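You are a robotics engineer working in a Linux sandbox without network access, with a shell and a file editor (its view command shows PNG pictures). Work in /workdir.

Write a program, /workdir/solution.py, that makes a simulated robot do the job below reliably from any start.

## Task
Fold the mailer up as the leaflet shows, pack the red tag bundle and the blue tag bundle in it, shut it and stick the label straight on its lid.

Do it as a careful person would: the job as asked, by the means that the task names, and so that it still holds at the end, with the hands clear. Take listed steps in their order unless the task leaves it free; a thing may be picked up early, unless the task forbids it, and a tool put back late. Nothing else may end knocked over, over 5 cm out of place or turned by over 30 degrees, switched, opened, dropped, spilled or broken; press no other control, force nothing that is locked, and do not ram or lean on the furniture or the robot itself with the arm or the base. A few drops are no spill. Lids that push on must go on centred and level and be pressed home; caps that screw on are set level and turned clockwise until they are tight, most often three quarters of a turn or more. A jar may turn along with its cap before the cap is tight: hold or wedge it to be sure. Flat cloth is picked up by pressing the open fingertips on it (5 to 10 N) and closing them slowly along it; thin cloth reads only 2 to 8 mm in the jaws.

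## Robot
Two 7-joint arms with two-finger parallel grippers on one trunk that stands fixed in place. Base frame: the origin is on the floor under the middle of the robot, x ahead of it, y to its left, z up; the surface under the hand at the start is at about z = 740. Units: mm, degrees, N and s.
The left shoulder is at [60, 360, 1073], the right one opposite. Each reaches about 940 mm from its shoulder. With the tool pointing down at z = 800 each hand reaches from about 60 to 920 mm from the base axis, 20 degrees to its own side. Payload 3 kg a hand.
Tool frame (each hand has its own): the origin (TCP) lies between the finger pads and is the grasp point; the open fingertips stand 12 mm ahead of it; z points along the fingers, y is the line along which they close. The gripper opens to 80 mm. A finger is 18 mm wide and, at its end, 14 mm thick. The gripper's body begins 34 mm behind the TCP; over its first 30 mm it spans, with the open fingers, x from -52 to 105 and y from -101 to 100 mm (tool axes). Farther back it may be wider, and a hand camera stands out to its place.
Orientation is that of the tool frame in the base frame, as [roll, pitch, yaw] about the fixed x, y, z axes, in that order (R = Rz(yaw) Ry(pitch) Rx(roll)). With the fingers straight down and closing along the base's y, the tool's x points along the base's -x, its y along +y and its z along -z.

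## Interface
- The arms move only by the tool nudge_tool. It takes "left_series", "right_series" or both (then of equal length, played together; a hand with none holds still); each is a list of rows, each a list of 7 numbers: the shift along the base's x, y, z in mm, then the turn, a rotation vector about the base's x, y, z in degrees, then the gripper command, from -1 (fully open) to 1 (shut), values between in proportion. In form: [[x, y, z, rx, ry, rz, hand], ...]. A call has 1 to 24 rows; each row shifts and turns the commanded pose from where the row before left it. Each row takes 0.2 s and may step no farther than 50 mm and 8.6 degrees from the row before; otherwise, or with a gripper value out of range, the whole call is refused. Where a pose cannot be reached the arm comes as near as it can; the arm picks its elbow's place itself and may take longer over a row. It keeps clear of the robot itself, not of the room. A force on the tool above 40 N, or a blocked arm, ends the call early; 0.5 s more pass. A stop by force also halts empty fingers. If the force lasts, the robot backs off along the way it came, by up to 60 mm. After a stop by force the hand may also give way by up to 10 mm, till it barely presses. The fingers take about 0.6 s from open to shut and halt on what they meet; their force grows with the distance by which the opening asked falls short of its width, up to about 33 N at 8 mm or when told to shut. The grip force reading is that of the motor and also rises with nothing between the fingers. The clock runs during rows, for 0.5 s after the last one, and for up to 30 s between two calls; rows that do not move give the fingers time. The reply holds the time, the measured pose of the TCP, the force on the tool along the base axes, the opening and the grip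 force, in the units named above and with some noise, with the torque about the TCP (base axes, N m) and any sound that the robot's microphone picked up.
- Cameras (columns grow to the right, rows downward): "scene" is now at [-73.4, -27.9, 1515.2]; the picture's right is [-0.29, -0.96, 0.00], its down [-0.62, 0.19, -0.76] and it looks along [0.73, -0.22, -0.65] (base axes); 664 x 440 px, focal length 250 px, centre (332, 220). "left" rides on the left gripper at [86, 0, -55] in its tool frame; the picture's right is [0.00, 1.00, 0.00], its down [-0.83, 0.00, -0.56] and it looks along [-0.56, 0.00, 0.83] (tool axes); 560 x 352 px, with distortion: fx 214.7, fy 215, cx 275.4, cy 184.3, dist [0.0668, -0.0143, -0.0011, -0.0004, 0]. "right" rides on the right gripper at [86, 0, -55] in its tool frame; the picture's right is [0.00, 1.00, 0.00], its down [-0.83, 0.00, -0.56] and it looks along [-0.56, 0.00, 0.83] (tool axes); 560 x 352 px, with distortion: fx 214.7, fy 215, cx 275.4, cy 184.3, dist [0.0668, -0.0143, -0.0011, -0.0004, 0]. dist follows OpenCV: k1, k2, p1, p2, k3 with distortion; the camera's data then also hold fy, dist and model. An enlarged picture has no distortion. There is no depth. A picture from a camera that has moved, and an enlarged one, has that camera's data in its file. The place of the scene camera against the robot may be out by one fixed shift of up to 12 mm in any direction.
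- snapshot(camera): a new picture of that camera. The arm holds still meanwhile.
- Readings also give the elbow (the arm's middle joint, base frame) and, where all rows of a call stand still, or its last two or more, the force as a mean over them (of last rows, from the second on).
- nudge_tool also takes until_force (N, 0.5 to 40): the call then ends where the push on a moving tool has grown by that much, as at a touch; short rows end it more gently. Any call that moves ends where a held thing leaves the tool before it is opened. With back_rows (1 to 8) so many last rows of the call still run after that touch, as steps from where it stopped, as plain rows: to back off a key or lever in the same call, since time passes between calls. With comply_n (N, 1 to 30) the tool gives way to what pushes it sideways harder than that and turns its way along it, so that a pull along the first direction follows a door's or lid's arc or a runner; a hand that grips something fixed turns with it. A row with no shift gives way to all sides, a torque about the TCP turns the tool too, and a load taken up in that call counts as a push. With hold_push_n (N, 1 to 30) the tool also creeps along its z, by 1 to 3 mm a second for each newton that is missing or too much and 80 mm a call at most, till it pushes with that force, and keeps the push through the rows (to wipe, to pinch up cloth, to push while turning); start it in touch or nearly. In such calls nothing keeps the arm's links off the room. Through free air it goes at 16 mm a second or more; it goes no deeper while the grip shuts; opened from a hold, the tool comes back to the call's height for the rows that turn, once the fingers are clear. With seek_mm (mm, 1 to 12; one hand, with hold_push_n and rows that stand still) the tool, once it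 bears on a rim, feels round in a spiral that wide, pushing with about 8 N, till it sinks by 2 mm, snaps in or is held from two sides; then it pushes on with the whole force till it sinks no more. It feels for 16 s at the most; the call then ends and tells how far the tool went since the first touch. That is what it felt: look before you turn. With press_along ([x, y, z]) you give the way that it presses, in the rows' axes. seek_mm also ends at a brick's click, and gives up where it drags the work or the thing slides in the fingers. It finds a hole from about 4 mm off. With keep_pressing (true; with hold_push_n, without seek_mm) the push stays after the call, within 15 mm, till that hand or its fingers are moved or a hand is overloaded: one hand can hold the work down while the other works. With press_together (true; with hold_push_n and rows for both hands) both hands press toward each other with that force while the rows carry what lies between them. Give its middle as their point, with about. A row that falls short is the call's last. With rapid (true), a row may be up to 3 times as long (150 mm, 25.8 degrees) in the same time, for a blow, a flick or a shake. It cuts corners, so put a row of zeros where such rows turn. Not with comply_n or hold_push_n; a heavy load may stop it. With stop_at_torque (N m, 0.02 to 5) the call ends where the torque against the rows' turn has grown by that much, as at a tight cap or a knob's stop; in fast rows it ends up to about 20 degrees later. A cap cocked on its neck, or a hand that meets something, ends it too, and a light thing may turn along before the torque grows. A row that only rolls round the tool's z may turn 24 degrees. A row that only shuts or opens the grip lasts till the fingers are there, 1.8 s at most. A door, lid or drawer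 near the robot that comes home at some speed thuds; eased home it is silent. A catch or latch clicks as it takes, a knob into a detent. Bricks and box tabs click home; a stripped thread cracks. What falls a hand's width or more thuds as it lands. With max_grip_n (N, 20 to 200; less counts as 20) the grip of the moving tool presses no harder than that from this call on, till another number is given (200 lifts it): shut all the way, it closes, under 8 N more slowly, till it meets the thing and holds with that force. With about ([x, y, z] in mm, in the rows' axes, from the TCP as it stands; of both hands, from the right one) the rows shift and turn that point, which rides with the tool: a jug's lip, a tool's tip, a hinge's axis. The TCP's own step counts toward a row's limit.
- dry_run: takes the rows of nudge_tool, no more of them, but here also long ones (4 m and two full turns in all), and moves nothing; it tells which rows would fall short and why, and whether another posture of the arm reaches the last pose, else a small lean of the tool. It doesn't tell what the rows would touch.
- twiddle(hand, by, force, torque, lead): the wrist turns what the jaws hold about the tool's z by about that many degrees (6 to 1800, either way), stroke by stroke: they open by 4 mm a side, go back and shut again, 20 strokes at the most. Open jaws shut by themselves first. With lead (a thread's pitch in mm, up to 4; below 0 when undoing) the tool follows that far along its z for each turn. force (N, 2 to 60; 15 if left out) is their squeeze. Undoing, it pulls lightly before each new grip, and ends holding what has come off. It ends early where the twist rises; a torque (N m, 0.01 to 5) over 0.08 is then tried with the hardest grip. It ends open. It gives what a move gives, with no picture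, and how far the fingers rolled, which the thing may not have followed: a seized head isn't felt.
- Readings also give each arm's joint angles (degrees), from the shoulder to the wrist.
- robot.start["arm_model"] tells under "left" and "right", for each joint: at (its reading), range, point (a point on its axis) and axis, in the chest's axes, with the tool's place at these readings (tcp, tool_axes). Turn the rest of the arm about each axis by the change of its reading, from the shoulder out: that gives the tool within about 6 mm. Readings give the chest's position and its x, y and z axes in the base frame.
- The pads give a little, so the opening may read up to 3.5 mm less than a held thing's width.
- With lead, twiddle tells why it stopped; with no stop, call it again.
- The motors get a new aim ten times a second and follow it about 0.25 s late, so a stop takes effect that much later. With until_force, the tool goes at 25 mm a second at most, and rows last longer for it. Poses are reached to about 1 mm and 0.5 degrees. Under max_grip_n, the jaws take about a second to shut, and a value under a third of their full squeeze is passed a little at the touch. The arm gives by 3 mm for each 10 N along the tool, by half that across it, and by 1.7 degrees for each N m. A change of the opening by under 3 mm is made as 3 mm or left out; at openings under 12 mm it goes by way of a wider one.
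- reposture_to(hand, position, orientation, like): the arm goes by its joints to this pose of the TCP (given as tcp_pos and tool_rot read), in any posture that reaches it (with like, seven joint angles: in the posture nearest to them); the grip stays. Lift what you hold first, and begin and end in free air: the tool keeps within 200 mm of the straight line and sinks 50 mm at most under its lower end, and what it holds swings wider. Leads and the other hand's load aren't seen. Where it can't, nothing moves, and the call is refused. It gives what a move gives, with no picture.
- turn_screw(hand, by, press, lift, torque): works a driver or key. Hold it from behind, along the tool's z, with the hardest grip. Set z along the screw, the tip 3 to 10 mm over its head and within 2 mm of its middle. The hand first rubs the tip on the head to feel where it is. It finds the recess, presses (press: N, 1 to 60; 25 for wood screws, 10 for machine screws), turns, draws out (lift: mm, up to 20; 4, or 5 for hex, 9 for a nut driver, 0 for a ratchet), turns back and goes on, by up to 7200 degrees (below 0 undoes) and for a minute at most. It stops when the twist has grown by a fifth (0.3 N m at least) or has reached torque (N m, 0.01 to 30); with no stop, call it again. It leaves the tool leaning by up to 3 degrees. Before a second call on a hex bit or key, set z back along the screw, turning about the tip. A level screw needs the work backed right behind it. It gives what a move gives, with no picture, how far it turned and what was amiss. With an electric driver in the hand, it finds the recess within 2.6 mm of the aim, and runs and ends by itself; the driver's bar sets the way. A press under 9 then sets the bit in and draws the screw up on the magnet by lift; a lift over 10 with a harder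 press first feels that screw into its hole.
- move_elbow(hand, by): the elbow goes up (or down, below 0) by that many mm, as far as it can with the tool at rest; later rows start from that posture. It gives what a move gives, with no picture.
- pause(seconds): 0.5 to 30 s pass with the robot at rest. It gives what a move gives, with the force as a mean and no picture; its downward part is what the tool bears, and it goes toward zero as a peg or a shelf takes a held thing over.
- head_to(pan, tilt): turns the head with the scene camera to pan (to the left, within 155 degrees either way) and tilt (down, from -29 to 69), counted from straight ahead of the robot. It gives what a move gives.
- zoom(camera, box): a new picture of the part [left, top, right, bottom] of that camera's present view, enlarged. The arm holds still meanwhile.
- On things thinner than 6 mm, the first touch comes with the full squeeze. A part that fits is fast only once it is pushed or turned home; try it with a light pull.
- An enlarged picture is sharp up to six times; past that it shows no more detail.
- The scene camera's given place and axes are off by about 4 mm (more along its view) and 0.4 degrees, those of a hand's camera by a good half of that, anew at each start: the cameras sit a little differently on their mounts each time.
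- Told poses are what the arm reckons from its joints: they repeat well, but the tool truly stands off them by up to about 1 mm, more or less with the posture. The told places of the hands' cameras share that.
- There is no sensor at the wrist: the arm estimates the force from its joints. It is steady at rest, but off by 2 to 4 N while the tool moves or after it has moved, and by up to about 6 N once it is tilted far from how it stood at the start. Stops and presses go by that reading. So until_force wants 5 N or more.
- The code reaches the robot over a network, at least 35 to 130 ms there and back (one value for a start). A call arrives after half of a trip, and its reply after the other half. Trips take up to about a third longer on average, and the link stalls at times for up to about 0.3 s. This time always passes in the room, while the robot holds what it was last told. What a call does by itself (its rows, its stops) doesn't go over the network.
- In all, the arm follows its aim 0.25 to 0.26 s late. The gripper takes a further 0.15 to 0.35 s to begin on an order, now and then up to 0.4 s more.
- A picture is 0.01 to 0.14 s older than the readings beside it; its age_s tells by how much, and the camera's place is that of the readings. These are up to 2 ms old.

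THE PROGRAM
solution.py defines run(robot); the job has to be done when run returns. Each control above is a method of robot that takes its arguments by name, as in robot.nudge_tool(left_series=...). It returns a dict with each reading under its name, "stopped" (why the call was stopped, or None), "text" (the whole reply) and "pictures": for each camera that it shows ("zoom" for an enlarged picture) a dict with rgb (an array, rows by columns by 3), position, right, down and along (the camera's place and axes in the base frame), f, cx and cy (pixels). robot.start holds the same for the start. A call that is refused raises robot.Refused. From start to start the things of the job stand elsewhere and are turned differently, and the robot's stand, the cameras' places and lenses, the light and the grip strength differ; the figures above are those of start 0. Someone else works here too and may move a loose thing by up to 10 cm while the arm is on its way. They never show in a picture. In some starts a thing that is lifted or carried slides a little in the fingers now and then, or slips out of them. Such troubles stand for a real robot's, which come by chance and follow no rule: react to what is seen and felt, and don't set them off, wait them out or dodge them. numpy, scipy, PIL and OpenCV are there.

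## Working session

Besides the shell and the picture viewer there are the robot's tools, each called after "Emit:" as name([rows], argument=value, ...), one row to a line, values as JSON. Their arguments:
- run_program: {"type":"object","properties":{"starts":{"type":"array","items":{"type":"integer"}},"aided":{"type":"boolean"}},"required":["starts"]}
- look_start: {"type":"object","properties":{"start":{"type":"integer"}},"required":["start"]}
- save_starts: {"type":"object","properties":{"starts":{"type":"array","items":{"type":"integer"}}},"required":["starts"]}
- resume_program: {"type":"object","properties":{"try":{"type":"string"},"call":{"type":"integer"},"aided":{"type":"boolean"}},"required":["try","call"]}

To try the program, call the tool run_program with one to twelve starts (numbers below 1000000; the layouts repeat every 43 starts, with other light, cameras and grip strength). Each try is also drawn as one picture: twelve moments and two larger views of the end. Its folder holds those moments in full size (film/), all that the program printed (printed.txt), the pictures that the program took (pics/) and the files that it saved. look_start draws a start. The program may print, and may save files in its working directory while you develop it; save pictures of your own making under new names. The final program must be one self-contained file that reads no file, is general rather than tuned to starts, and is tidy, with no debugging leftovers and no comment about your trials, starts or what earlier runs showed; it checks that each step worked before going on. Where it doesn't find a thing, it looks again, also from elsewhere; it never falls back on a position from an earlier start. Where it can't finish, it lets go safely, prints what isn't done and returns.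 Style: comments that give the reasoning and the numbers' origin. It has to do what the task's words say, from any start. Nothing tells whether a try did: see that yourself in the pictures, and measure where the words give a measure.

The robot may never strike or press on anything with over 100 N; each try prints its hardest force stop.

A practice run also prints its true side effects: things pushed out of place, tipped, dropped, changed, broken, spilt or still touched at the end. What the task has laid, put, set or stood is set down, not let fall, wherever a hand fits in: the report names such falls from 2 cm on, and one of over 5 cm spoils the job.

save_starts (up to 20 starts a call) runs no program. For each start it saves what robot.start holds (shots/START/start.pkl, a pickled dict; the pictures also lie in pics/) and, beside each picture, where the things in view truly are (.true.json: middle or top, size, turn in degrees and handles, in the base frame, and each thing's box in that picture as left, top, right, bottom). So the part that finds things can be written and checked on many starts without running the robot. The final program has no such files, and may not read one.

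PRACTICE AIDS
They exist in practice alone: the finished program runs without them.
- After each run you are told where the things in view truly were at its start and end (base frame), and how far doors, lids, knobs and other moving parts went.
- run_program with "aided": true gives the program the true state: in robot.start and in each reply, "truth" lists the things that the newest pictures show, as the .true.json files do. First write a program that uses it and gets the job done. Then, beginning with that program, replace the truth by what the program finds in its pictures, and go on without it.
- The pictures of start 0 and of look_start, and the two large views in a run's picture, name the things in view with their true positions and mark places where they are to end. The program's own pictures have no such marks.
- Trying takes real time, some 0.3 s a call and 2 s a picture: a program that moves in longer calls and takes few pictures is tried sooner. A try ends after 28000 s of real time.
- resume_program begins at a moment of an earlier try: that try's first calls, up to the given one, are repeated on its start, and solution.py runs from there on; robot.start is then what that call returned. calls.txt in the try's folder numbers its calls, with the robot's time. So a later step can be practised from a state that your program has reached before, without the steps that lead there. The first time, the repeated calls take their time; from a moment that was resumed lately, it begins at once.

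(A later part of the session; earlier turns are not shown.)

```bash
cd /workdir; sed -n 1,430p src/e_job.py
```

```text
# ------------------------------------------------------------------ the table and the bundles

SIDE = {'right': 1, 'left': -1}
OTHER = {'right': 'left', 'left': 'right'}
GRIP_X = 50.0       # the front wall and the tuck flap are pinched this far from the middle
BUNDLE_GRIP = 20    # N; the lightest grip that the robot offers
BUNDLE_OPENING = 56     # 8 mm to spare on either side; any wider, and a finger would reach the parts behind the slots


class Bench:
    """What is known about the table, and the ways to find out."""

    def __init__(self, robot):
        self.arms = Arms(robot)
        self.box, self.folds, self.bundles = None, {}, {}
        self.edge = self.leaflet = self.label = self.whole_view = None

    def rest(self, hand, height=290):
        self.arms.swing_to(hand, at_rest(hand, height), AT_REST)

    def overview(self):
        """The work area from the head; hands that are 460 mm up hide none of it."""
        for hand in HANDS:
            self.rest(hand, 460)
        if self.whole_view is None:
            self.arms.call('head_to', pan=0, tilt=48)
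            self.whole_view = self.arms.look('scene')
        return self.arms.zoom(self.whole_view, np.array([580, -40, TABLE]), 680)

    def hand_views(self):
        """Pictures from both hands that cover the work area between them."""
        for hand, y, camera in (('left', 330, Y), ('right', -330, -Y), ('left', 330, -X), ('right', -330, -X)):
            self.rest(hand)
            self.arms.go(hand, Pose((500, y, TABLE + 290), downward(camera), 80))
            view = self.arms.look(hand)
            self.rest(hand)
            yield view

    def seek(self, what, see, view=None):
        """The first thing that `see` finds, from the head or else from the hands."""
        found = see(view or self.overview())
        views = self.hand_views()
        while not found:
            view = next(views, None)
            if view is None:
                raise Trouble(f'the {what} is nowhere to be seen')
            found = see(view)
        return found

    def seek_blank(self, view=None):
        self.box = self.seek('flat mailer', lambda v: see_blank(v, self.edge), view).frame

    def seek_label(self, view=None):
        self.label = self.seek('label', lambda v: see_label(v, self.edge), view)

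    def seek_bundle(self, colour, view=None):
        # Farther left than the left hand's resting place stand other red and blue things.
        self.bundles[colour] = self.seek(colour + ' bundle', lambda v: next(
            (frame for frame in see_bundles(v, colour, self.edge) if frame.y < 560), None), view)

    def survey(self):
        view = self.overview()
        self.edge = self.seek("table's edge", see_edge, view)
        self.leaflet = see_leaflet(view, self.edge)
        self.seek_blank(view)
        self.seek_label(view)
        for colour in ('red', 'blue'):
            self.seek_bundle(colour, view)
        # The head's camera may be out by 20 mm, a hand's by a quarter of that.
        rough = self.edge
        self.edge = next((x for x in map(see_edge, self.hand_views()) if x and abs(x - rough) < 45), None)
        if self.edge is None:
            raise Trouble("the hands' cameras do not find the table's edge where the head's does")

    def calibrate(self):
        """Find how each hand's camera sits, from the flat blank seen with the hand turned two ways.

        Tells whether the blank lay still meanwhile.
        """
        views = []
        self.rest('right')
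        for hand in HANDS:
            for camera in (-SIDE[hand] * Y, -X):
                self.arms.go(hand, [Pose(self.box(0, 40, 170) + 30 * camera, downward(camera), 80)] * 2)
                views.append(self.arms.look(hand))
            self.rest(hand)
        fit = Fit(views, MAILER, self.box, mounts=('left', 'left', 'right', 'right'))
        if fit.support < 600 or fit.bare > .02:
            return False
        self.box = fit.frame
        self.arms.mounts.update(fit.mounts)
        return True

    def measure(self, hand, **loose):
        """Bring the mailer's place and the named folds up to date from where that hand is."""
        loose = {name.replace('_', ' '): spread for name, spread in loose.items()}
        # A fold that has been worked is known to a few degrees; an untouched one is flat.
        loose = {**{name: 3 for name in self.folds}, **loose}
        folds = {name: self.folds.get(name, 0) for name in loose}
        view = self.arms.look(hand)
        fit_from = lambda start: Fit([view], MAILER, start, folds, loose, reaches=(24, 12, 6, 3, 2))
        fit = fit_from(self.box)
        if fit.support < 90 or fit.bare > .03:      # it may have been moved: try from where most card shows, too
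            start, _ = search(view, view.card - view.table.astype(float), MAILER, folds, self.box, 130, 40)
            fit = max(fit, fit_from(start), key=Fit.merit)
        if fit.frame.gap(self.box) > 10:        # a fold may have taken up some of that first misfit
            fit = max(fit, fit_from(fit.frame), key=Fit.merit)
        if fit.support < 40 or fit.bare > .1:
            raise Trouble('the mailer is not as it should be by now')
        self.box, self.folds = fit.frame, fit.folds
        return fit

    def unmoved(self, *hands):
        """Whether the mailer still lies where it was measured, as seen from a hand that is about to touch it."""
        fit = Fit([self.arms.look(hand) for hand in hands], MAILER, self.box, self.folds)
        return fit.support >= 25 and fit.bare < .05 and fit.frame.gap(self.box) < 12

    def has_left(self, view, fold, was):
        """Whether the card is gone from where it would stand out, were that fold still at the angle `was`."""
        then, now = (view.cover(MAILER.polygons(self.box, folds)) for folds in ({**self.folds, fold: was}, self.folds))
        beyond = (then > now) & view.clear
        return beyond.sum() > 100 and view.card[beyond].mean() < .5

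    def look_down(self, hand, **loose):
        """Measure the mailer from above the upright lid, whose flap reaches up to 214 mm."""
        self.arms.go(hand, [Pose(self.box(0, 0, 260), downward(self.box.way(0, -1)), 80)] * 2)
        return self.measure(hand, **loose)

    def watch(self):
        """Measure the mailer from the right hand's resting place, which is out of the left hand's way."""
        self.arms.go('right', Pose(at_rest('right', 290).place, downward(-Y), 80))
        self.measure('right')

    def carry_box(self, goal):
        """Take the box to another place by its finished right wall, gripped in front of the wing."""
        arms, start = self.arms, self.box
        grip = lambda box, opening=0, height=44: wall_grip(box, 'right', opening, height, -36)
        arms.go('right', [grip(start, 30, 245), grip(start, 30, 90), grip(start, 30)] + [grip(start)] * 4)
        arms.go('right', [grip(start.toward(goal, t)) for t in steps(0, 1, .1)])
        arms.go('right', [grip(goal, 30)] * 3 + [grip(goal, 30, 245)])
        self.box = goal


class Bundles(Bench):
    """Moving the tag bundles."""

    def bundle_grip(self, bundle, offset):
        """The left hand's grip across a bundle, `offset` from its middle toward its +x end and the camera."""
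        camera = bundle.way(1, 0)
        for lean in (0, 8, 15, 22):     # a far bundle is reached with the wrist leaning back
            axes = downward(camera, camera * np.sign(camera @ (SHOULDER['left'] - bundle.origin)), lean)
            pose = Pose(bundle(0, 0, 5 + TIP * cos(lean) + 9 * sin(lean)) + camera * offset, axes, BUNDLE_OPENING)
            if max(stretch('left', pose), stretch('left', pose.raised(120))) < 700:
                break
        return pose

    def holds_bundle(self):
        return self.arms.aim['left'].opening == 0 and 32 < self.arms.opening('left') < 46

    def face_bundle(self, colour):
        """Choose the end of a bundle that the camera is to be at, and make that its +x."""
        last = self.bundles[colour]
        bearing = np.degrees(np.arctan2(*(last.origin - SHOULDER['left'])[1::-1]))
        # The last joint is in the middle of its range with the camera 140 degrees round from the arm. From 110 on,
        # either end is less than half a turn from the headings in which bundles are set down.
        middle = Frame(last.x, last.y, max(bearing + 140, 110))
        self.bundles[colour] = Frame(last.x, last.y, middle.yaw + wrap(last.yaw - middle.yaw, 180))
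        if self.arms.aim['left'].axes[:, 0] @ self.bundles[colour].way(1, 0) < cos(130):
            self.arms.go('left', self.bundle_grip(middle, 0).raised(120))   # the short way may pass the joint's end

    def sight_bundle(self, colour, offset, height):
        """Look at a bundle from that height over its grip; tells whether it lies where it was last seen."""
        last = self.bundles[colour]
        self.arms.settle('left', self.bundle_grip(last, offset).raised(height))
        near = [frame for frame in see_bundles(self.arms.look('left'), colour, self.edge) if frame.gap(last, 0) < 150]
        if near:
            self.bundles[colour] = Frame(near[0].x, near[0].y, last.yaw + wrap(near[0].yaw - last.yaw, 180))
        elif height > 100:
            self.seek_bundle(colour)
        return bool(near) and self.bundles[colour].gap(last, 46) < height / 4

    def take_bundle(self, colour, offset):
        """Pick it up; gives the grip as it would be with the bundle lying at the base's origin."""
        arms = self.arms
        for _ in range(8):
            self.face_bundle(colour)
            if not (self.sight_bundle(colour, offset, 120) and self.sight_bundle(colour, offset, 40)):
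                continue
            bundle = self.bundles[colour]
            grip = self.bundle_grip(bundle, offset)
            with contextlib.suppress(Trouble):      # a finger that lands on it shows in the opening below
                arms.go('left', [grip.raised(25), grip, grip], step=10)
                arms.grip('left', 0, 5, max_grip_n=BUNDLE_GRIP)
            if self.holds_bundle():
                return Pose(bundle.to_own(grip.place), bundle.axes.T @ grip.axes, 0)
            self.drop_grip()
        raise Trouble(f'the {colour} bundle could not be gripped')

    @staticmethod
    def carrying(grip, frame, height):
        """The hand's pose that has the bundle at that frame, with its underside so high."""
        return Pose(frame.to_base(grip.place) + Z * height, frame.axes @ grip.axes, 0)

    def drop_grip(self):
        self.arms.grip('left', BUNDLE_OPENING)
        self.arms.go('left', self.arms.aim['left'].raised(120), max_grip_n=200)

    def shift_bundle(self, colour, slot):
        """Carry a bundle to another place on the table, low enough for a slip to be harmless."""
        arms = self.arms
        for _ in range(4):
            grip = self.take_bundle(colour, 0)
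            # Far to the left only a strip is free, so that part of the way runs along y.
            right, left = sorted((self.bundles[colour], slot), key=lambda frame: frame.y)
            way = [self.carrying(grip, frame, 26) for frame in (Frame(left.x, right.y, left.yaw), slot)]
            arms.go('left', [arms.aim['left'].raised(26), *way], step=30)
            if self.holds_bundle():
                arms.go('left', [self.carrying(grip, slot, .5)] * 2, step=6)
                self.drop_grip()
                self.bundles[colour] = slot
                return
            self.drop_grip()
            self.seek_bundle(colour)
        raise Trouble(f'the {colour} bundle keeps slipping out')

    def park_bundles(self):
        """Set both bundles down to the left of where the mailer is folded."""
        # Another job's parts lie there, from 108 to 302 mm behind the table's edge. The strip before them
        # serves unless it is too near the shoulder for the elbow; then the strip behind them is within reach.
        if self.edge > 360:
            slots = [Frame(self.edge + 46, y, 90) for y in (490, 380)]
        else:
            slots = [Frame(self.edge + 365, y, 180) for y in (420, 340)]
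        # The nearer one goes first and farthest: a bundle that slipped out over the other would stay on top of it.
        for colour, slot in zip(sorted(self.bundles, key=lambda c: self.bundles[c].gap(slots[0], 0)), slots):
            self.shift_bundle(colour, slot)
        self.rest('left')

    def pack(self, colour, x):
        """Lay a bundle on the mailer's floor, lengthwise from front to back, at that x."""
        arms = self.arms
        # Gripped near its front end, the hand stays clear of the lid.
        grip = self.take_bundle(colour, 30)
        at = lambda x, y, z: self.carrying(grip, Frame(*self.box(x, y)[:2], self.box.yaw - 90), z)
        lifted = arms.aim['left'].raised(26)
        arms.go('left', [lifted, lifted.shifted(Y * min(0, 270 - lifted.place[1]))], step=30)
        self.watch()
        way_in = [at(-190, -30, 26), at(-150, -70, 80), at(x, -57, 80)]
        arms.go('left', way_in, step=30)
        if self.holds_bundle():
            self.watch()        # the bundle would hide a box that has been moved away from the left camera
            arms.go('left', [at(x, -57, 80)] * 2, step=30)
            self.measure('left')
            # The palm meets the front wall's top with the bundle 6 mm over the floor. A bundle that has slid
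            # forward in the fingers lands on that wall instead, and is tried again farther in.
            for y in (3, 10, 17):
                arms.go('left', [at(x, y - 30, 78), at(x, y, 74), at(x, y, 74)], step=20)
                arms.feel('left', at(x, y, 8.5))
                if arms.aim['left'].place[2] < at(x, y, 40).place[2]:
                    break
            else:
                arms.go('left', [at(x, y, 78), *way_in[::-1]], step=30)     # back to where it can be set down
                raise Trouble(f'the {colour} bundle does not go into the box')
            # Pushed against the back wall, it leaves room for the tuck flap.
            arms.go('left', [arms.aim['left'].shifted(self.box.way(0, 6, .5))] * 2, step=3)
            arms.grip('left', 45)
        arms.go('left', [at(x, y, z).opened(45) for y, z in ((3, 70), (-20, 230))], max_grip_n=200)

    def shift_back(self, x):
        """Grip a bundle that lies against the front wall, at that x, and take it to the back wall."""
        arms = self.arms
        at = lambda y, z, opening: Pose(self.box(x, y, z), downward(self.box.way(0, -1)), opening)
        arms.go('left', [at(-50, 230, 48), at(-34, 90, 48), at(-34, 90, 48)])
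        arms.feel('left', at(-34, 26, 48))
        arms.grip('left', 0, 5, max_grip_n=BUNDLE_GRIP)
        arms.go('left', [arms.aim['left'].shifted(self.box.way(0, 13, 1))] * 2, step=3)
        arms.grip('left', 45)
        arms.go('left', [at(-27, 90, 45), at(-50, 230, 45)], max_grip_n=200)

    def make_room(self, colour):
        """The hand reaches 102 mm to either side of a bundle, lower than the walls' tops."""
        if (abs(self.box.to_own(self.bundles[colour].origin)[:2]) < (200, 165)).all():
            self.look_down('right')
            self.carry_box(Frame(*self.box(0, 100)[:2], self.box.yaw))
            self.rest('right')

    def fill(self):
        """Pack until both bundles are seen in the box, clear of the tuck flap's way down the front wall."""
        if self.bundles['blue'].y < self.bundles['red'].y:      # it lies in the red one's way
            # Between the two strips, and no nearer to the shoulder than the elbow allows.
            self.shift_bundle('blue', Frame(max(self.edge + 215, 430), 270, 180))
        inside, colour = {}, 'red'
        for _ in range(8):
            if colour:
                self.make_room(colour)
                self.pack(colour, -30 if any(x > 0 for x, _ in inside.values()) else 30)
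            view, packed = self.look_down('left').views[0], colour
            inside = {colour: place for colour in self.bundles if (place := see_packed(view, colour, self.box))}
            colour = next((colour for colour in self.bundles if colour not in inside), None)
            if colour:
                self.rest('left')
                if packed not in inside:
                    self.seek_bundle(colour)
                continue
            x, front = min(inside.values(), key=lambda place: place[1])
            if front > -44:     # against the back wall a bundle ends at -39; the flap takes up from -53 to -50
                return
            self.shift_back(x)
        raise Trouble('the bundles do not get to their places in the box')


# ------------------------------------------------------------------ folding
# Creasing and pinching poses keep the named point of the finger on the card as it swings about its crease.

def front_pinch(box, fold, opening=0, height=0, tip=0):
    """The right hand's pinch on the front wall; `tip` raises the floor about the back crease."""
    crease = box(GRIP_X, DEPTH - 2 * DEPTH * cos(tip), height + 2 * DEPTH * sin(tip))
    return Section(crease, box.way(0, 1), box.way(1, 0)).arc(47, fold, fold - 90, opening)


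def front_hook(box, fold, out=0):
    """The lower pad under the blank's front edge, which is lifted by `fold` about the back crease."""
    section = Section(box(GRIP_X, DEPTH), box.way(0, 1), box.way(1, 0))
    return section.arc(165 + out, fold, np.interp(fold, (0, 9), (-21, -27)), 56, -28, TIP - 15)


def front_rub(box, fold, out=0):
    """The same from the bare table: the pad's very end pushes on that edge, 3 mm or 7 N, till it gets under it."""
    by = lambda folds, values: np.interp(fold, folds, values)
    section, opening = Section(box(GRIP_X, DEPTH), box.way(0, 1), box.way(1, 0)), by((30, 58), (80, 56))
    return section.arc(165 + out - by((0, 2, 25, 45), (3, 4, 4, 0)), fold, by((13, 35), (-2.6, -27)),
                       opening, -opening / 2, TIP - by((25, 50), (1, 12)))


def tuck_pinch(box, hand, fold, opening=0, height=0, back=0, lag=0, pitch=14, x=GRIP_X):
    """A pinch 40 mm up the tuck flap, with the back wall and the lid in one plane at `fold`.

    The flap trails that plane by `lag` degrees; `back` withdraws the hand along the flap.
    """
    s = SIDE[hand]
    section = Section(box(s * x, DEPTH, height), box.way(0, -1), box.way(s, 0))
    u = -(WALL + LID) * cos(fold) - (40 + back) * cos(fold - lag)
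    h = (WALL + LID) * sin(fold) + (40 + back) * sin(fold - lag)
    return section.pose(u, h + HALF_CARD, fold - lag - 90, opening, pitch=pitch)


def holder(box, hand, opening=0, height=0):
    """The pinch that holds the lid upright, with the wrist leaning away from the other hand.

    The lid's crease gives by 4 degrees, so the back wall then leans out by 2 or 3: the side walls'
    tops only fit between front and back wall while these do not lean in.
    """
    return tuck_pinch(box, hand, 90.3, opening, height, lag=-1.2, pitch=25)


def ear_pose(box, hand, end, wall, fold, radius, height, opening, across=0, ahead=0, yaw=None, pitch=0):
    """A tool point (see Section.pose) on an ear, `radius` from its crease and `height` up the wall.

    `end` is 1 for the back wall and -1 for the front one, which stands at `wall` degrees.
    """
    s, yaw = SIDE[hand], fold if yaw is None else yaw
    up = box.way(0, end * cos(wall), sin(wall))
    along = lambda a: box.way(s * cos(a), -end * sin(wall) * sin(a), cos(wall) * sin(a))
    axes = tool_axes(-up * cos(pitch) - along(yaw) * sin(pitch), end * along(yaw))
    point = box(85 * s, DEPTH * end, HALF_CARD) + up * height + along(fold) * radius
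    return Pose(point - along(yaw - 90) * across - axes[:, 2] * ahead, axes, opening)


def wall_grip(box, hand, opening=0, height=44, y=-8):
    return Pose(box(85 * SIDE[hand], y, height), downward(box.way(0, -1)), opening)


class Folding(Bundles):
    """Folding the blank into an open box.

    A crease keeps about two thirds of what it is bent beyond 14 degrees, so whatever has to
    stand by itself is bent well past its place and then let back.
    """

    def pinches(self, hand, what):
        if not 1.5 < self.arms.opening(hand) < 6:       # the card reads 2.8 mm, empty jaws 0
            raise Trouble(f'the {hand} hand has not got the {what}')

    def stations(self):
        """Where the mailer lies for the first folds, for its right side and for its left side."""
        # 590 mm out, both arms work round it with room to spare; a forearm passes up to 210 mm behind it.
        x = min(590, self.leaflet - 228)
        # The feeder ends 75 mm left of the label; at the three stations the right hand reaches out that low
        # by 215, 335 and 205 mm.
        clear = self.label.y + 75 + 10
        return (Frame(490 + (self.edge - 285) * .35, max(0, clear + 215), -22),
                Frame(x, max(50, clear + 335), -62), Frame(x, max(-50, clear + 205), -108))

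    def slide_blank(self, goal, near, straight):
        """Drag the blank with one fingertip pair of each hand until it is that near to the goal."""
        # Leaning outward keeps the wrists apart; leaning more, the left camera would graze the parts beside it.
        arms, lean = self.arms, {'left': 10, 'right': 16}
        for _ in range(12):
            middle, target = self.box(0, 40), goal(0, 40)     # 105 mm round this point there is card all over
            way, twist = target - middle, wrap(goal.yaw - self.box.yaw)
            if abs(way[0]) < near and abs(way[1]) < 2 * near and abs(twist) < straight:
                return
            # The card lags the fingers by a tenth of the way and a quarter of the turn.
            length = np.linalg.norm(way)
            way *= 1 + min(.1 * length + 4, 12) / max(length, 4)
            twist = np.clip(1.25 * twist + 8 * np.sign(twist) * (abs(twist) > 4), -70, 70) * (abs(twist) > straight / 2)

            # Where the right hand would meet the feeder, it pulls alone, at the middle.
            alone = np.linalg.norm(middle - 105 * heading(90 - twist / 2) - 55 * Y - self.label(0, 40)) < 205
            aside = {'left': 105 * Y + 10 * Z, 'right': 105 * Y} if alone else dict.fromkeys(HANDS, 0)
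            twist *= not alone

            def pressing(hand, share, z):
                spot = middle + way * share - SIDE[hand] * 105 * heading(90 + twist * (share - .5)) + aside[hand]
                return Pose(spot + Z * z, downward(-SIDE[hand] * Y, -SIDE[hand] * Y, lean[hand]), 0)

            hands = lambda shares, z: {hand: [pressing(hand, share, z) for share in shares] for hand in HANDS}

            arms.move(**hands([0, 0], 150))
            if self.follow_blank() > 15:        # it has been moved meanwhile
                continue
            try:
                arms.move(**hands([0, 0], 23))
            except Trouble:     # elbows that have wandered inward bring the wrists together
                arms.move(**hands([0], 150))
                for hand in HANDS:
                    self.rest(hand)
                continue
            arms.sync(*HANDS)
            arms.move(**hands([0, 0], 14.3), step=3)      # 2.5 mm into the card presses with about 8 N
```

```bash
cd /workdir; sed -n 430,840p src/e_job.py
```

```text
            arms.move(**hands([0, 0], 14.3), step=3)      # 2.5 mm into the card presses with about 8 N
            with contextlib.suppress(Trouble):      # a stroke that is cut short only leaves more for the next
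                arms.move(**hands(steps(0, 1, 8 / (length + 105 * abs(np.radians(twist)) + 1)), 14.3))
            arms.move(**{hand: arms.aim[hand].raised(10) for hand in HANDS}, step=4)
            arms.move(**{hand: [arms.aim[hand].raised(125)] * 2 for hand in HANDS})
            turned = Frame(0, 0, self.box.yaw + .75 * twist)
            middle = (arms.aim['left'].place + arms.aim['right'].place) / 2 - aside['right']
            self.box = Frame(*(middle - .07 * way - turned.way(0, 40))[:2], turned.yaw)
            self.follow_blank()
        raise Trouble('the blank does not slide into place')

    def follow_blank(self):
        """Find the blank under the raised hands; gives how far it lay from where it was thought to."""
        views, guess = [self.arms.look(hand) for hand in HANDS], self.box
        start, _ = search(views[0], views[0].card - views[0].table.astype(float), MAILER, {}, guess, 120, 40)
        fit = Fit(views, MAILER, start)
        if fit.support > 140 and fit.bare < .04:
            self.box = fit.frame
        else:
            self.seek_blank()
        return self.box.gap(guess)

    def bring_to_edge(self):
        """A flat card cannot be pinched off the table, so slide its front wall out over the edge."""
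        # It sweeps a circle of 240 mm radius when it turns, so it is turned where the table is clear.
        clear = Frame(min(max(self.edge + 130, 470), self.leaflet - 255), 40, self.box.yaw)
        if abs(wrap(self.box.yaw + 90)) > 25:
            self.slide_blank(Frame(*clear(0, -40)[:2], clear.yaw), 40, 180)
            self.slide_blank(Frame(clear.x - 40, clear.y, -90), 60, 30)
        # 35 mm of overhang suits the finger. Nearer than 256 mm the hand would meet the robot's base plate,
        # and farther out than 380 mm the wrist has no room.
        self.slide_blank(Frame(np.clip(self.edge - 35, 256, 380) + 111, 94, -90), 7, 7)

    def hook_front(self):
        """Lift the front wall and pinch it; tells whether the blank was still in place for that."""
        arms, box = self.arms, self.box
        overhangs = box(0, -111)[0] < self.edge - 15
        ready = front_hook(box, -1, 15) if overhangs else front_rub(box, 0, 15).raised(8)
        hold = lambda z, y=88: Pose(box(-48, y, z), downward(box.way(0, -1), box.way(0, 1), 35), 80)
        arms.swing_to('left', hold(200, 140), (-22, 56, 50, 105, -25, 72, 30))
        arms.swing_to('right', ready.raised(170), (15, 40, 40, 133, -105, 40, 52))
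        arms.move(left=[hold(45)] * 2, right=[ready.raised(45)] * 2)
        if not self.unmoved(*HANDS):
            arms.move(**{hand: arms.aim[hand].raised(130) for hand in HANDS})
            return False
        arms.move(left=[hold(26)] * 2, right=[ready] * 2, step=20)
        arms.sync(*HANDS)
        # With the back wall held down, floor and front wall rise as one, till the jaws can close on them.
        arms.go('left', [hold(13)] * 2, step=6)
        if overhangs:
            arms.go('right', [front_hook(box, -1)] * 2, step=6)
            self.lift_front([front_hook(box, fold) for fold in steps(-1, 58, 3)])
        else:
            self.rub_front()
        arms.wait(3)
        arms.go('right', [front_pinch(self.box, 63, tip=tip) for tip in steps(56, 30, 5)])
        arms.go('left', [hold(40, 98), hold(200, 140)])
        self.rest('left')
        return True

    def lift_front(self, way):
        self.arms.go('right', way)
        self.arms.go('right', [front_pinch(self.box, 63, opening, tip=56) for opening in (20, 0, 0, 0, 0)])
        self.pinches('right', 'front wall')

    def rub_front(self):
        """Where the table meets the robot's base plate, only the pad's friction can lift the edge.

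        The edge creeps off the pad within a second, so the stroke starts quickly. Even one that
        loses the edge leaves it some 5 mm up, where the next finds more hold.
        """
        arms = self.arms
        for _ in range(6):
            arms.go('right', [front_rub(self.box, 0, 15).raised(z) for z in (30, 8, -1, -1)], step=20)
            self.box = Frame(*self.box(0, 3)[:2], self.box.yaw)     # pushed till it slides, the push is known
            arms.go('right', front_rub(self.box, 0).raised(-1), step=3)
            with contextlib.suppress(Trouble):
                return self.lift_front([front_rub(self.box, fold) for fold in (2, 7, 13, 19, *steps(22, 58, 3))])
            arms.go('right', [front_rub(self.box, fold, 20) for fold in (58, 30)])
        raise Trouble('the front wall does not come off the table')

    def get_hold(self):
        for _ in range(4):
            self.bring_to_edge()
            if self.calibrate() and self.hook_front():
                return
            self.seek_blank()
        raise Trouble("the blank does not stay at the table's edge")

    def front_wall(self):
        """Crease the pinched front wall and take the blank by it to the first station."""
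        arms, box = self.arms, self.box
        # Set the floor down on the table; the last 3 degrees slowly, as a pinched crease is stiff.
        box = Frame(max(box.x, self.edge + 110), box.y, box.yaw)
        arms.go('right', [front_pinch(box, 70, tip=tip) for tip in (30, *steps(30, 3, 5), *steps(3, 0, .75))], step=15)
        arms.go('right', [front_pinch(box, fold) for fold in (*steps(70, 126, 5), *steps(126, 80, 6))])
        self.box, self.folds = self.stations()[0], {'front': 80, 'back': 25, 'lid': 0, 'tuck': 0}
        # A low elbow would swing out to the room's wall on the way; 1305 mm is near the top of its circle.
        arms.call('move_elbow', hand='right', by=max(5, 1305 - arms.reply['right_elbow'][2]))
        arms.go('right', [front_pinch(box.toward(self.box, t), 80, height=1) for t in steps(0, 1, .08)], step=20)
        self.pinches('right', 'front wall')

    def take_lid(self):
        """The first fold has left the back wall and the lid some 25 degrees up: pinch the tuck flap there."""
        arms = self.arms
        behind = tuck_pinch(self.box, 'left', 24, back=60, lag=-15)
        arms.swing_to('left', behind.raised(120), (10, 40, 0, 110, 60, 90, -60))
        arms.grip('left', 80)
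        self.measure('left', back=8)
        at = lambda *rest, **options: tuck_pinch(self.box, 'left', 24, *rest, lag=-10, **options)
        arms.go('left', [at(80, back=60), at(80)])
        arms.grip('left', 0)
        self.pinches('left', 'tuck flap')

    def crease_front(self):
        """The hand cannot roll far enough with the wall pinched, so one fingertip lays it nearly flat."""
        arms, box = self.arms, self.box

        def push(fold, x=-20):
            u, h = -42 * cos(fold) - HALF_CARD * sin(fold), 42 * sin(fold) + HALF_CARD * (1 - cos(fold))
            return Section(box(x, -DEPTH), box.way(0, 1), box.way(1, 0)).pose(u, h, 0, 30, -15, TIP)

        arms.go('right', [front_pinch(box, 75)] + [front_pinch(box, 75, 30)] * 3 + [push(62, GRIP_X), push(62)])
        arms.go('right', [push(fold) for fold in (*steps(62, 125, 6), *steps(125, 152, 3))])
        for fold in (158, 164, 170):    # from 140 degrees on the ears bear on the side flaps and give slowly
            arms.go('right', [push(fold - 3), push(fold)])
            arms.wait(2)
        arms.go('right', [push(fold) for fold in steps(170, 72, 7)] + [front_pinch(box, 86, 30)])
        arms.grip('right', 0)
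        self.pinches('right', 'front wall')
        self.folds.update({'front': 87, 'right front ear': -30, 'left front ear': -30})

    def back_wall(self):
        """Raise the back wall by the tuck flap, on the way to the second station, and crease it there."""
        arms, start, goal = self.arms, self.box, self.stations()[1]
        arms.go('left', [tuck_pinch(start, 'left', fold, height=-1, lag=np.interp(fold, (24, 36), (-10, 0)))
                         for fold in steps(24, 55, 4)])
        way = [(Frame(*start.toward(goal, t * t).origin[:2], start.toward(goal, t).yaw), 55 + 35 * t)
               for t in steps(0, 1, .07)]
        arms.move(left=[tuck_pinch(box, 'left', fold) for box, fold in way],
                  right=[front_pinch(box, 86, height=1) for box, _ in way], step=20)
        self.pinches('left', 'tuck flap')
        arms.wait(2)
        # Ease the crease's spring off, or it would tip the box backward once the front is free.
        arms.go('left', [tuck_pinch(goal, 'left', 83, height=-1), tuck_pinch(goal, 'left', 76, height=-2, lag=-7)])
        self.box, self.folds['back'] = goal, 76
        opened = front_pinch(goal, 86, 40)
        arms.go('right', [opened.opened(0)] + [opened] * 3 + [opened.backed(45)])
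        arms.go('right', [self.over_flap('right', 150)] * 2)
        self.measure('right', right_front_ear=20, left_front_ear=20)
        arms.settle('right', self.over_flap('right', 24))
        arms.go('right', [self.over_flap('right', 12)] * 2, step=4)
        x = -self.box.to_own(arms.pose('left').place)[0]
        at = lambda fold, opening=0: tuck_pinch(self.box, 'left', fold, opening, x=x,
                                                lag=np.interp(fold, (76, 90, 100, 149), (-7, 0, 0, 14)))
        arms.go('left', [at(fold) for fold in steps(76, 149, 5)])
        arms.wait(4)
        arms.go('left', [at(fold) for fold in steps(149, 90, 5)])
        self.renew_hold('left')
        self.folds['back'] = 90
        arms.go('right', self.over_flap('right', 30))

    def renew_hold(self, hand):
        """Loosen the pinch on the tuck flap, so that the box settles on the table, and take it afresh."""
        self.arms.go(hand, [self.arms.aim[hand].opened(30)] * 3 + [holder(self.box, hand, 30)])
        self.arms.go(hand, [holder(self.box, hand)] * 4 + [holder(self.box, hand, height=-1)])
        self.pinches(hand, 'tuck flap')

    def over_flap(self, hand, height):
        """Over the end of that side's flat flap, looking at the box; at 12 mm the fingertips hold it down."""
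        s = SIDE[hand]
        return Pose(self.box(180 * s, 0, height), downward(self.box.way(s, 0)), 56)

    def inspect_side(self, hand, **loose):
        self.arms.go(hand, [self.over_flap(hand, 150)] * 2)
        return self.measure(hand, **loose)

    def back_ear(self, hand):
        arms, box, s = self.arms, self.box, SIDE[hand]

        def push(fold):
            # The outer finger pushes the ear. The pitch keeps the hand off the lid and its wing, and from
            # -12 degrees on the plug on the hand's back passes in front of the wing.
            by = lambda folds, values: np.interp(fold, folds, values)
            opening = by((0, 20, 60, 90, 130), (80, 62, 72, 72, 28))
            radius, height = by((0, 90, 130), (42, 43, 42)), by((0, 20, 45), (24, 32, 36))
            return ear_pose(box, hand, 1, 88, fold, radius, height, opening,
                            opening / 2 - by((90, 130), (HALF_CARD, 7)), 8, np.clip(fold, 0, 90),
                            by((0, 20, 45, 60, 90, 130), (34, 37, 27, 20, 19, 22)))

        outside = push(-12).shifted(box.way(60 * s, 0, 45))
        arms.swing_to(hand, outside.raised(120), (-14, 42, 39, 91, 5, 63, -100))
        arms.go(hand, outside)
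        arms.settle(hand, push(-12))
        arms.go(hand, [push(fold) for fold in steps(-12, 128, 6)])
        arms.wait(4)
        arms.go(hand, [push(fold) for fold in steps(128, 70, 10)] + [push(70).shifted(box.way(10 * s, -30, 90))])

    def front_ear(self, hand):
        arms, box = self.arms, self.box
        pinch = lambda fold, opening=0, height=38: ear_pose(box, hand, -1, 90, fold, 35, height, opening)
        arms.go(hand, [pinch(-15, 76, 120), pinch(-15, 76)])     # turned like this, it comes down clear of the wing
        arms.grip(hand, 0)
        self.pinches(hand, 'front ear')

        def sweep(fold, height=38):
            # Beyond square, the outer finger's front corner pushes on alone. An ear that stuck out over
            # the side flap would be lifted by it, and would tip the front wall outward.
            radius = np.interp(fold, (90, 120), (26, 38))
            corner = ear_pose(box, hand, -1, 90, fold, radius, height, 24, 12 - HALF_CARD, yaw=90)
            return corner.shifted(box.way(0, 9 - HALF_CARD * cos(fold)))

        arms.go(hand, [pinch(fold) for fold in steps(-15, 90, 7)] + [pinch(90, 8), sweep(90), sweep(90)])
        arms.go(hand, [sweep(fold) for fold in steps(90, 152, 6)])
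        arms.wait(3)
        arms.go(hand, [sweep(fold) for fold in steps(152, 78, 8)] + [sweep(78, 110)])

    def ears(self, hand):
        """Turn that side's two ears in; the other hand holds the lid."""
        back, front = hand + ' back ear', hand + ' front ear'
        to_do = [(back, 0, self.back_ear), (front, -28, self.front_ear)]
        self.inspect_side(hand)
        for _ in range(2):
            for _, _, turn_in in to_do:
                turn_in(hand)
            self.folds.update({back: 75, front: 88})
            view = self.inspect_side(hand, **{back: 15, front: 15}).views[0]
            to_do = [(ear, was, turn_in) for ear, was, turn_in in to_do if not self.has_left(view, ear, was)]
            if not to_do:
                return
        raise Trouble(f'the {to_do[0][0]} does not stay turned in')

    def lift_flap(self, hand):
        """Get a finger under that side's flap, while the other hand tips the box, and crease it upward."""
        arms, box, s, other = self.arms, self.box, SIDE[hand], OTHER[hand]
        section = Section(box(WIDTH * s, 0), box.way(-s, 0), box.way(0, -1))
        # Rolled by 35 degrees, the lower finger reaches 24 mm in under an edge that is 30 mm up.
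        hook = lambda x: section.pose(WIDTH - x, 30, -35, 76, -38, TIP - 24)
        held = arms.aim[other]
        tipped = lambda deg: held.raised(.5).turned(box(-211 * s, 0), box.way(0, -s), deg)

        def lift(fold):
            opening, pitch = np.interp(fold, (25, 50), (76, 24)), np.interp(fold, (30, 70), (0, 10))
            return section.arc(120, fold, -35, opening, -opening / 2, TIP - 24, pitch)

        arms.swing_to(hand, hook(234).raised(170), (5, 40, 10, 110, -10, 50, -10))
        # 6 degrees would do, but a box that turns in the pinch by 4 takes its flap 20 mm away and 30 mm down.
        arms.move(**{hand: hook(234), other: tipped(10)})
        arms.go(hand, [hook(190)] * 2, step=10)
        arms.move(**{hand: [hook(190).shifted(box.way(1.5 * k * s, 0, 2.5 * k)) for k in range(1, 8)] + [lift(24)],
                     other: [tipped(deg) for deg in steps(10, 0, 1.5)] + [held]})
        arms.go(hand, [lift(fold) for fold in steps(24, 82, 4)])
        arms.wait(3)
        arms.go(hand, [lift(fold) for fold in steps(82, 42, 8)] + [lift(38).opened(50), lift(38).opened(50).backed(40)])

    def raise_side(self, hand):
        arms, outer, other = self.arms, hand + ' outer', OTHER[hand]
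        for _ in range(3):
            self.lift_flap(hand)
            self.pinches(other, 'tuck flap')
            self.folds[outer] = 42
            arms.go(hand, [self.over_flap(hand, 170).shifted(self.box.way(30 * SIDE[hand], 0))] * 2)
            view = self.measure(hand, **{outer: 15}).views[0]
            if np.linalg.norm(arms.pose(other).place - holder(self.box, other).place) > 6:     # it slid in the pinch
                self.renew_hold(other)
                self.measure(hand)
            if self.has_left(view, outer, 0):
                return
        raise Trouble(f'the {hand} side flap does not come up')

    def roll_side(self, hand):
        """Stand the flap up and roll its inner wall over the ears."""
        arms, box, s = self.arms, self.box, SIDE[hand]
        section = Section(box(WIDTH * s, -8), box.way(-s, 0), box.way(0, -1))
        back = 25 + FINGER      # the inner finger's back does the pushing

        def push(fold, out=0):
            # The jaws open only on the way up, which keeps the low side of the hand in from the feeder.
            u = -104 * cos(fold) - HALF_CARD * sin(fold) - np.interp(fold, (35, 75), (14, 0)) - out
            opening = np.interp(fold, (42, 70), (14, 50))
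            return section.pose(u, HALF_CARD + 104 * sin(fold), -30, opening, opening / 2 + FINGER, TIP, pitch=8)

        def over(fold):
            radius = np.interp(fold, (0, 90), (47, 58))
            u, h = radius * sin(fold) - HALF_CARD * cos(fold), RIM + radius * cos(fold) + HALF_CARD * sin(fold)
            roll, pitch = np.interp(fold, (0, 80), (-30, 0)), np.interp(fold, (40, 90), (8, 4))
            return section.pose(u, h, roll, 50, back, TIP, pitch)

        # The outer finger's face stands at u while the inner one sweeps the inner wall down.
        astride = lambda u, z, opening: section.pose(u, z, 0, opening, -opening / 2, TIP, pitch=4)
        arms.go(hand, push(38, 16).raised(70))
        arms.settle(hand, push(38, 16))
        arms.go(hand, [push(fold) for fold in steps(34, 90, 5)] + [over(fold) for fold in steps(0, 90, 7)])
        arms.go(hand, [astride(-5, 42, 50), astride(-3, 42, 50), astride(-3, 24, 50)], step=4)
        arms.go(hand, [astride(-2, 20, 38)] * 2 + [astride(-2, 18, 26)] * 3)
        if arms.opening(hand) > 30:
            raise Trouble(f'the {hand} inner wall does not go down')

    def lock_side(self, hand):
        """Press the inner wall's two tabs into the floor, with the jaws still astride the wall."""
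        arms, box = self.arms, self.box
        # Here z is the height of the palm, which meets the wall's top at 61 mm and presses with 20 N at 48.
        home = lambda z, opening: wall_grip(box, hand, opening, z - PALM)
        # The slots leave the tabs 1.4 mm of play, and under a load the tabs do not slide. So the jaws shut to
        # centre the wall, set the tabs over the slots with an opening near 10 mm, and only then does the palm press.
        # The jaws meet an opening to within a millimetre, hence the several tries.
        arms.heard = ''
        for opening in (10.2, 0, 10.8, 9.8, 11.4) * 2:
            arms.go(hand, [home(63, 0)] * 4 + [home(63, 15)] * 3 + [home(63, opening)] * 5)
            with contextlib.suppress(Trouble):      # tabs that stand on the floor stop the press
                arms.go(hand, [home(z, opening) for z in (60, 57, 55, 53, 51, 50, 50)]
                        + [home(z, 14) for z in (50, 50, 50, 49.5, 49, 48, 48)], until_force=35)
            arms.go(hand, [home(z, 14) for z in (58, 63)])
            if arms.heard.count('click') >= 2:
                break
        else:
            raise Trouble(f"the {hand} wall's tabs do not click into the floor")
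        arms.go(hand, [home(66, 24)] * 3 + [wall_grip(box, hand, 24)])
        self.folds.update({f'{hand} {name}': 90 for name in ('outer', 'top', 'inner', 'front ear', 'back ear')})

    def leave_tuck(self, hand):
        held = self.arms.aim[hand].opened(40)
        clear = held.backed(50)
        self.arms.go(hand, [held] * 3 + [clear, clear.shifted(self.box.way(150 * SIDE[hand], 0, 20))])

    def put_back(self, **loose):
        """Find the open box from above and, if it has been moved, put it where both arms can work on it."""
        for hand in HANDS:
            self.rest(hand)
        for _ in range(3):
            self.look_down('right', **loose)
            if self.box.gap(self.stations()[2]) < 30 or self.folds['lid'] > 10:     # a lowered lid bars the grip
                self.arms.go('right', self.over_flap('right', 290))
                return
            self.carry_box(self.stations()[2])
        raise Trouble('the box does not stay in its place')

    def take_tuck(self, hand):
        arms = self.arms
        for _ in range(3):
            # The flap is pinched where it stands, or the box would slide; pressed down, it can be drawn upright.
            lean = self.folds['back'] + self.folds['lid'] - 91.5
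            at = holder(self.box, hand, 60, 1).shifted(self.box.way(0, -(LID + 40) * sin(np.clip(lean, -5, 8))))
            arms.swing_to(hand, at.backed(50).shifted(self.box.way(60 * SIDE[hand], 0, 10)), AT_TUCK)
            arms.go(hand, [at.backed(50)] * 2)
            if self.box.gap(self.stations()[2]) < 30 and self.unmoved(hand):
                with contextlib.suppress(Trouble):
                    shut = at.opened(0)
                    arms.go(hand, [at] + [shut] * 5 + [shut.raised(-2)] * 2 + [holder(self.box, hand, height=-1)])
                    return self.pinches(hand, 'tuck flap')
            self.leave_tuck(hand)
            self.put_back()
        raise Trouble(f'the {hand} hand does not get hold of the tuck flap')

    def change_sides(self):
        """Take the box by its finished wall to the third station, where the hands swap their roles."""
        arms, start = self.arms, self.box
        arms.go('right', [wall_grip(start, 'right')] * 4)
        self.leave_tuck('left')
        self.box = self.stations()[2]
        arms.go('right', [wall_grip(start.toward(self.box, t), 'right') for t in steps(0, 1, .1)])
        arms.go('right', [wall_grip(self.box, 'right', 30)] * 3 + [wall_grip(self.box, 'right', 30, 90)])
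        self.inspect_side('right')
        self.take_tuck('right')

    def wing(self, hand, start=-15, lid=0):
        """Turn that side's wing in from the fold `start`, with the hand pointing at it from the side."""
        arms, box, s = self.arms, self.box, SIDE[hand]

        def push(fold, opening, radius=47):
            # The front finger's tip rolls on the wing's outer face: with its back up to 90 degrees, then its pad.
            across, radius = (opening / 2 + FINGER, radius) if fold <= 90 else (opening / 2, radius - FINGER)
            x = 77 + radius * cos(fold) + HALF_CARD * sin(fold) + 9 * sin(25)
            y = 52.5 - radius * sin(fold) + HALF_CARD * cos(fold)
            upright = Pose(box(s * x, y + across, 120), tool_axes(box.way(-s * cos(25), 0, -sin(25)), Z), opening)
            return upright.backed(TIP).turned(box(0, DEPTH, RIM), box.way(1, 0), lid)

        before = lambda fold: push(fold, np.interp(fold, (0, 70), (20, 48)),
                                   np.interp(fold, (-15, 0, 90), (45, 43, 47)))
        beyond = lambda fold: push(fold, np.interp(fold, (90, 125, 156), (48, 34, 16)))
        outside = before(start).shifted(box.way(45 * s, 0))
        arms.swing_to(hand, outside.raised(30), (5, 45, -10, 100, 80, 70, -20))
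        arms.go(hand, outside)
        arms.settle(hand, before(start))
        arms.go(hand, [*map(before, steps(start, 90, 8)), *map(beyond, steps(90, 156, 8))])
        arms.wait(2)
        arms.go(hand, [*map(beyond, steps(156, 91, 10))]
                + [beyond(91).shifted(box.way(x * s, 0, z)) for x, z in ((60, 0), (90, 190))])
        self.folds[hand + ' wing'] = 90

    def wings(self):
        self.arms.go('left', wall_grip(self.box, 'left', 24, 90))
        self.inspect_side('left')
        self.wing('left')
        self.leave_tuck('right')
        self.take_tuck('left')
        self.inspect_side('right')
        self.wing('right')
        self.leave_tuck('left')

    def set_wings(self):
        """A wing that sticks out would land on the side wall and keep the lid from shutting."""
        for _ in range(4):
            self.put_back(right_wing=15, left_wing=15, lid=10)
            hand = min(HANDS, key=lambda hand: self.folds[hand + ' wing'])
            if self.folds[hand + ' wing'] > 82 or self.folds['lid'] > 35:       # by then the wings are inside
                return
            self.wing(hand, self.folds[hand + ' wing'] - 20, self.folds['lid'])
        raise Trouble("the lid's wings do not stay turned in")
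```

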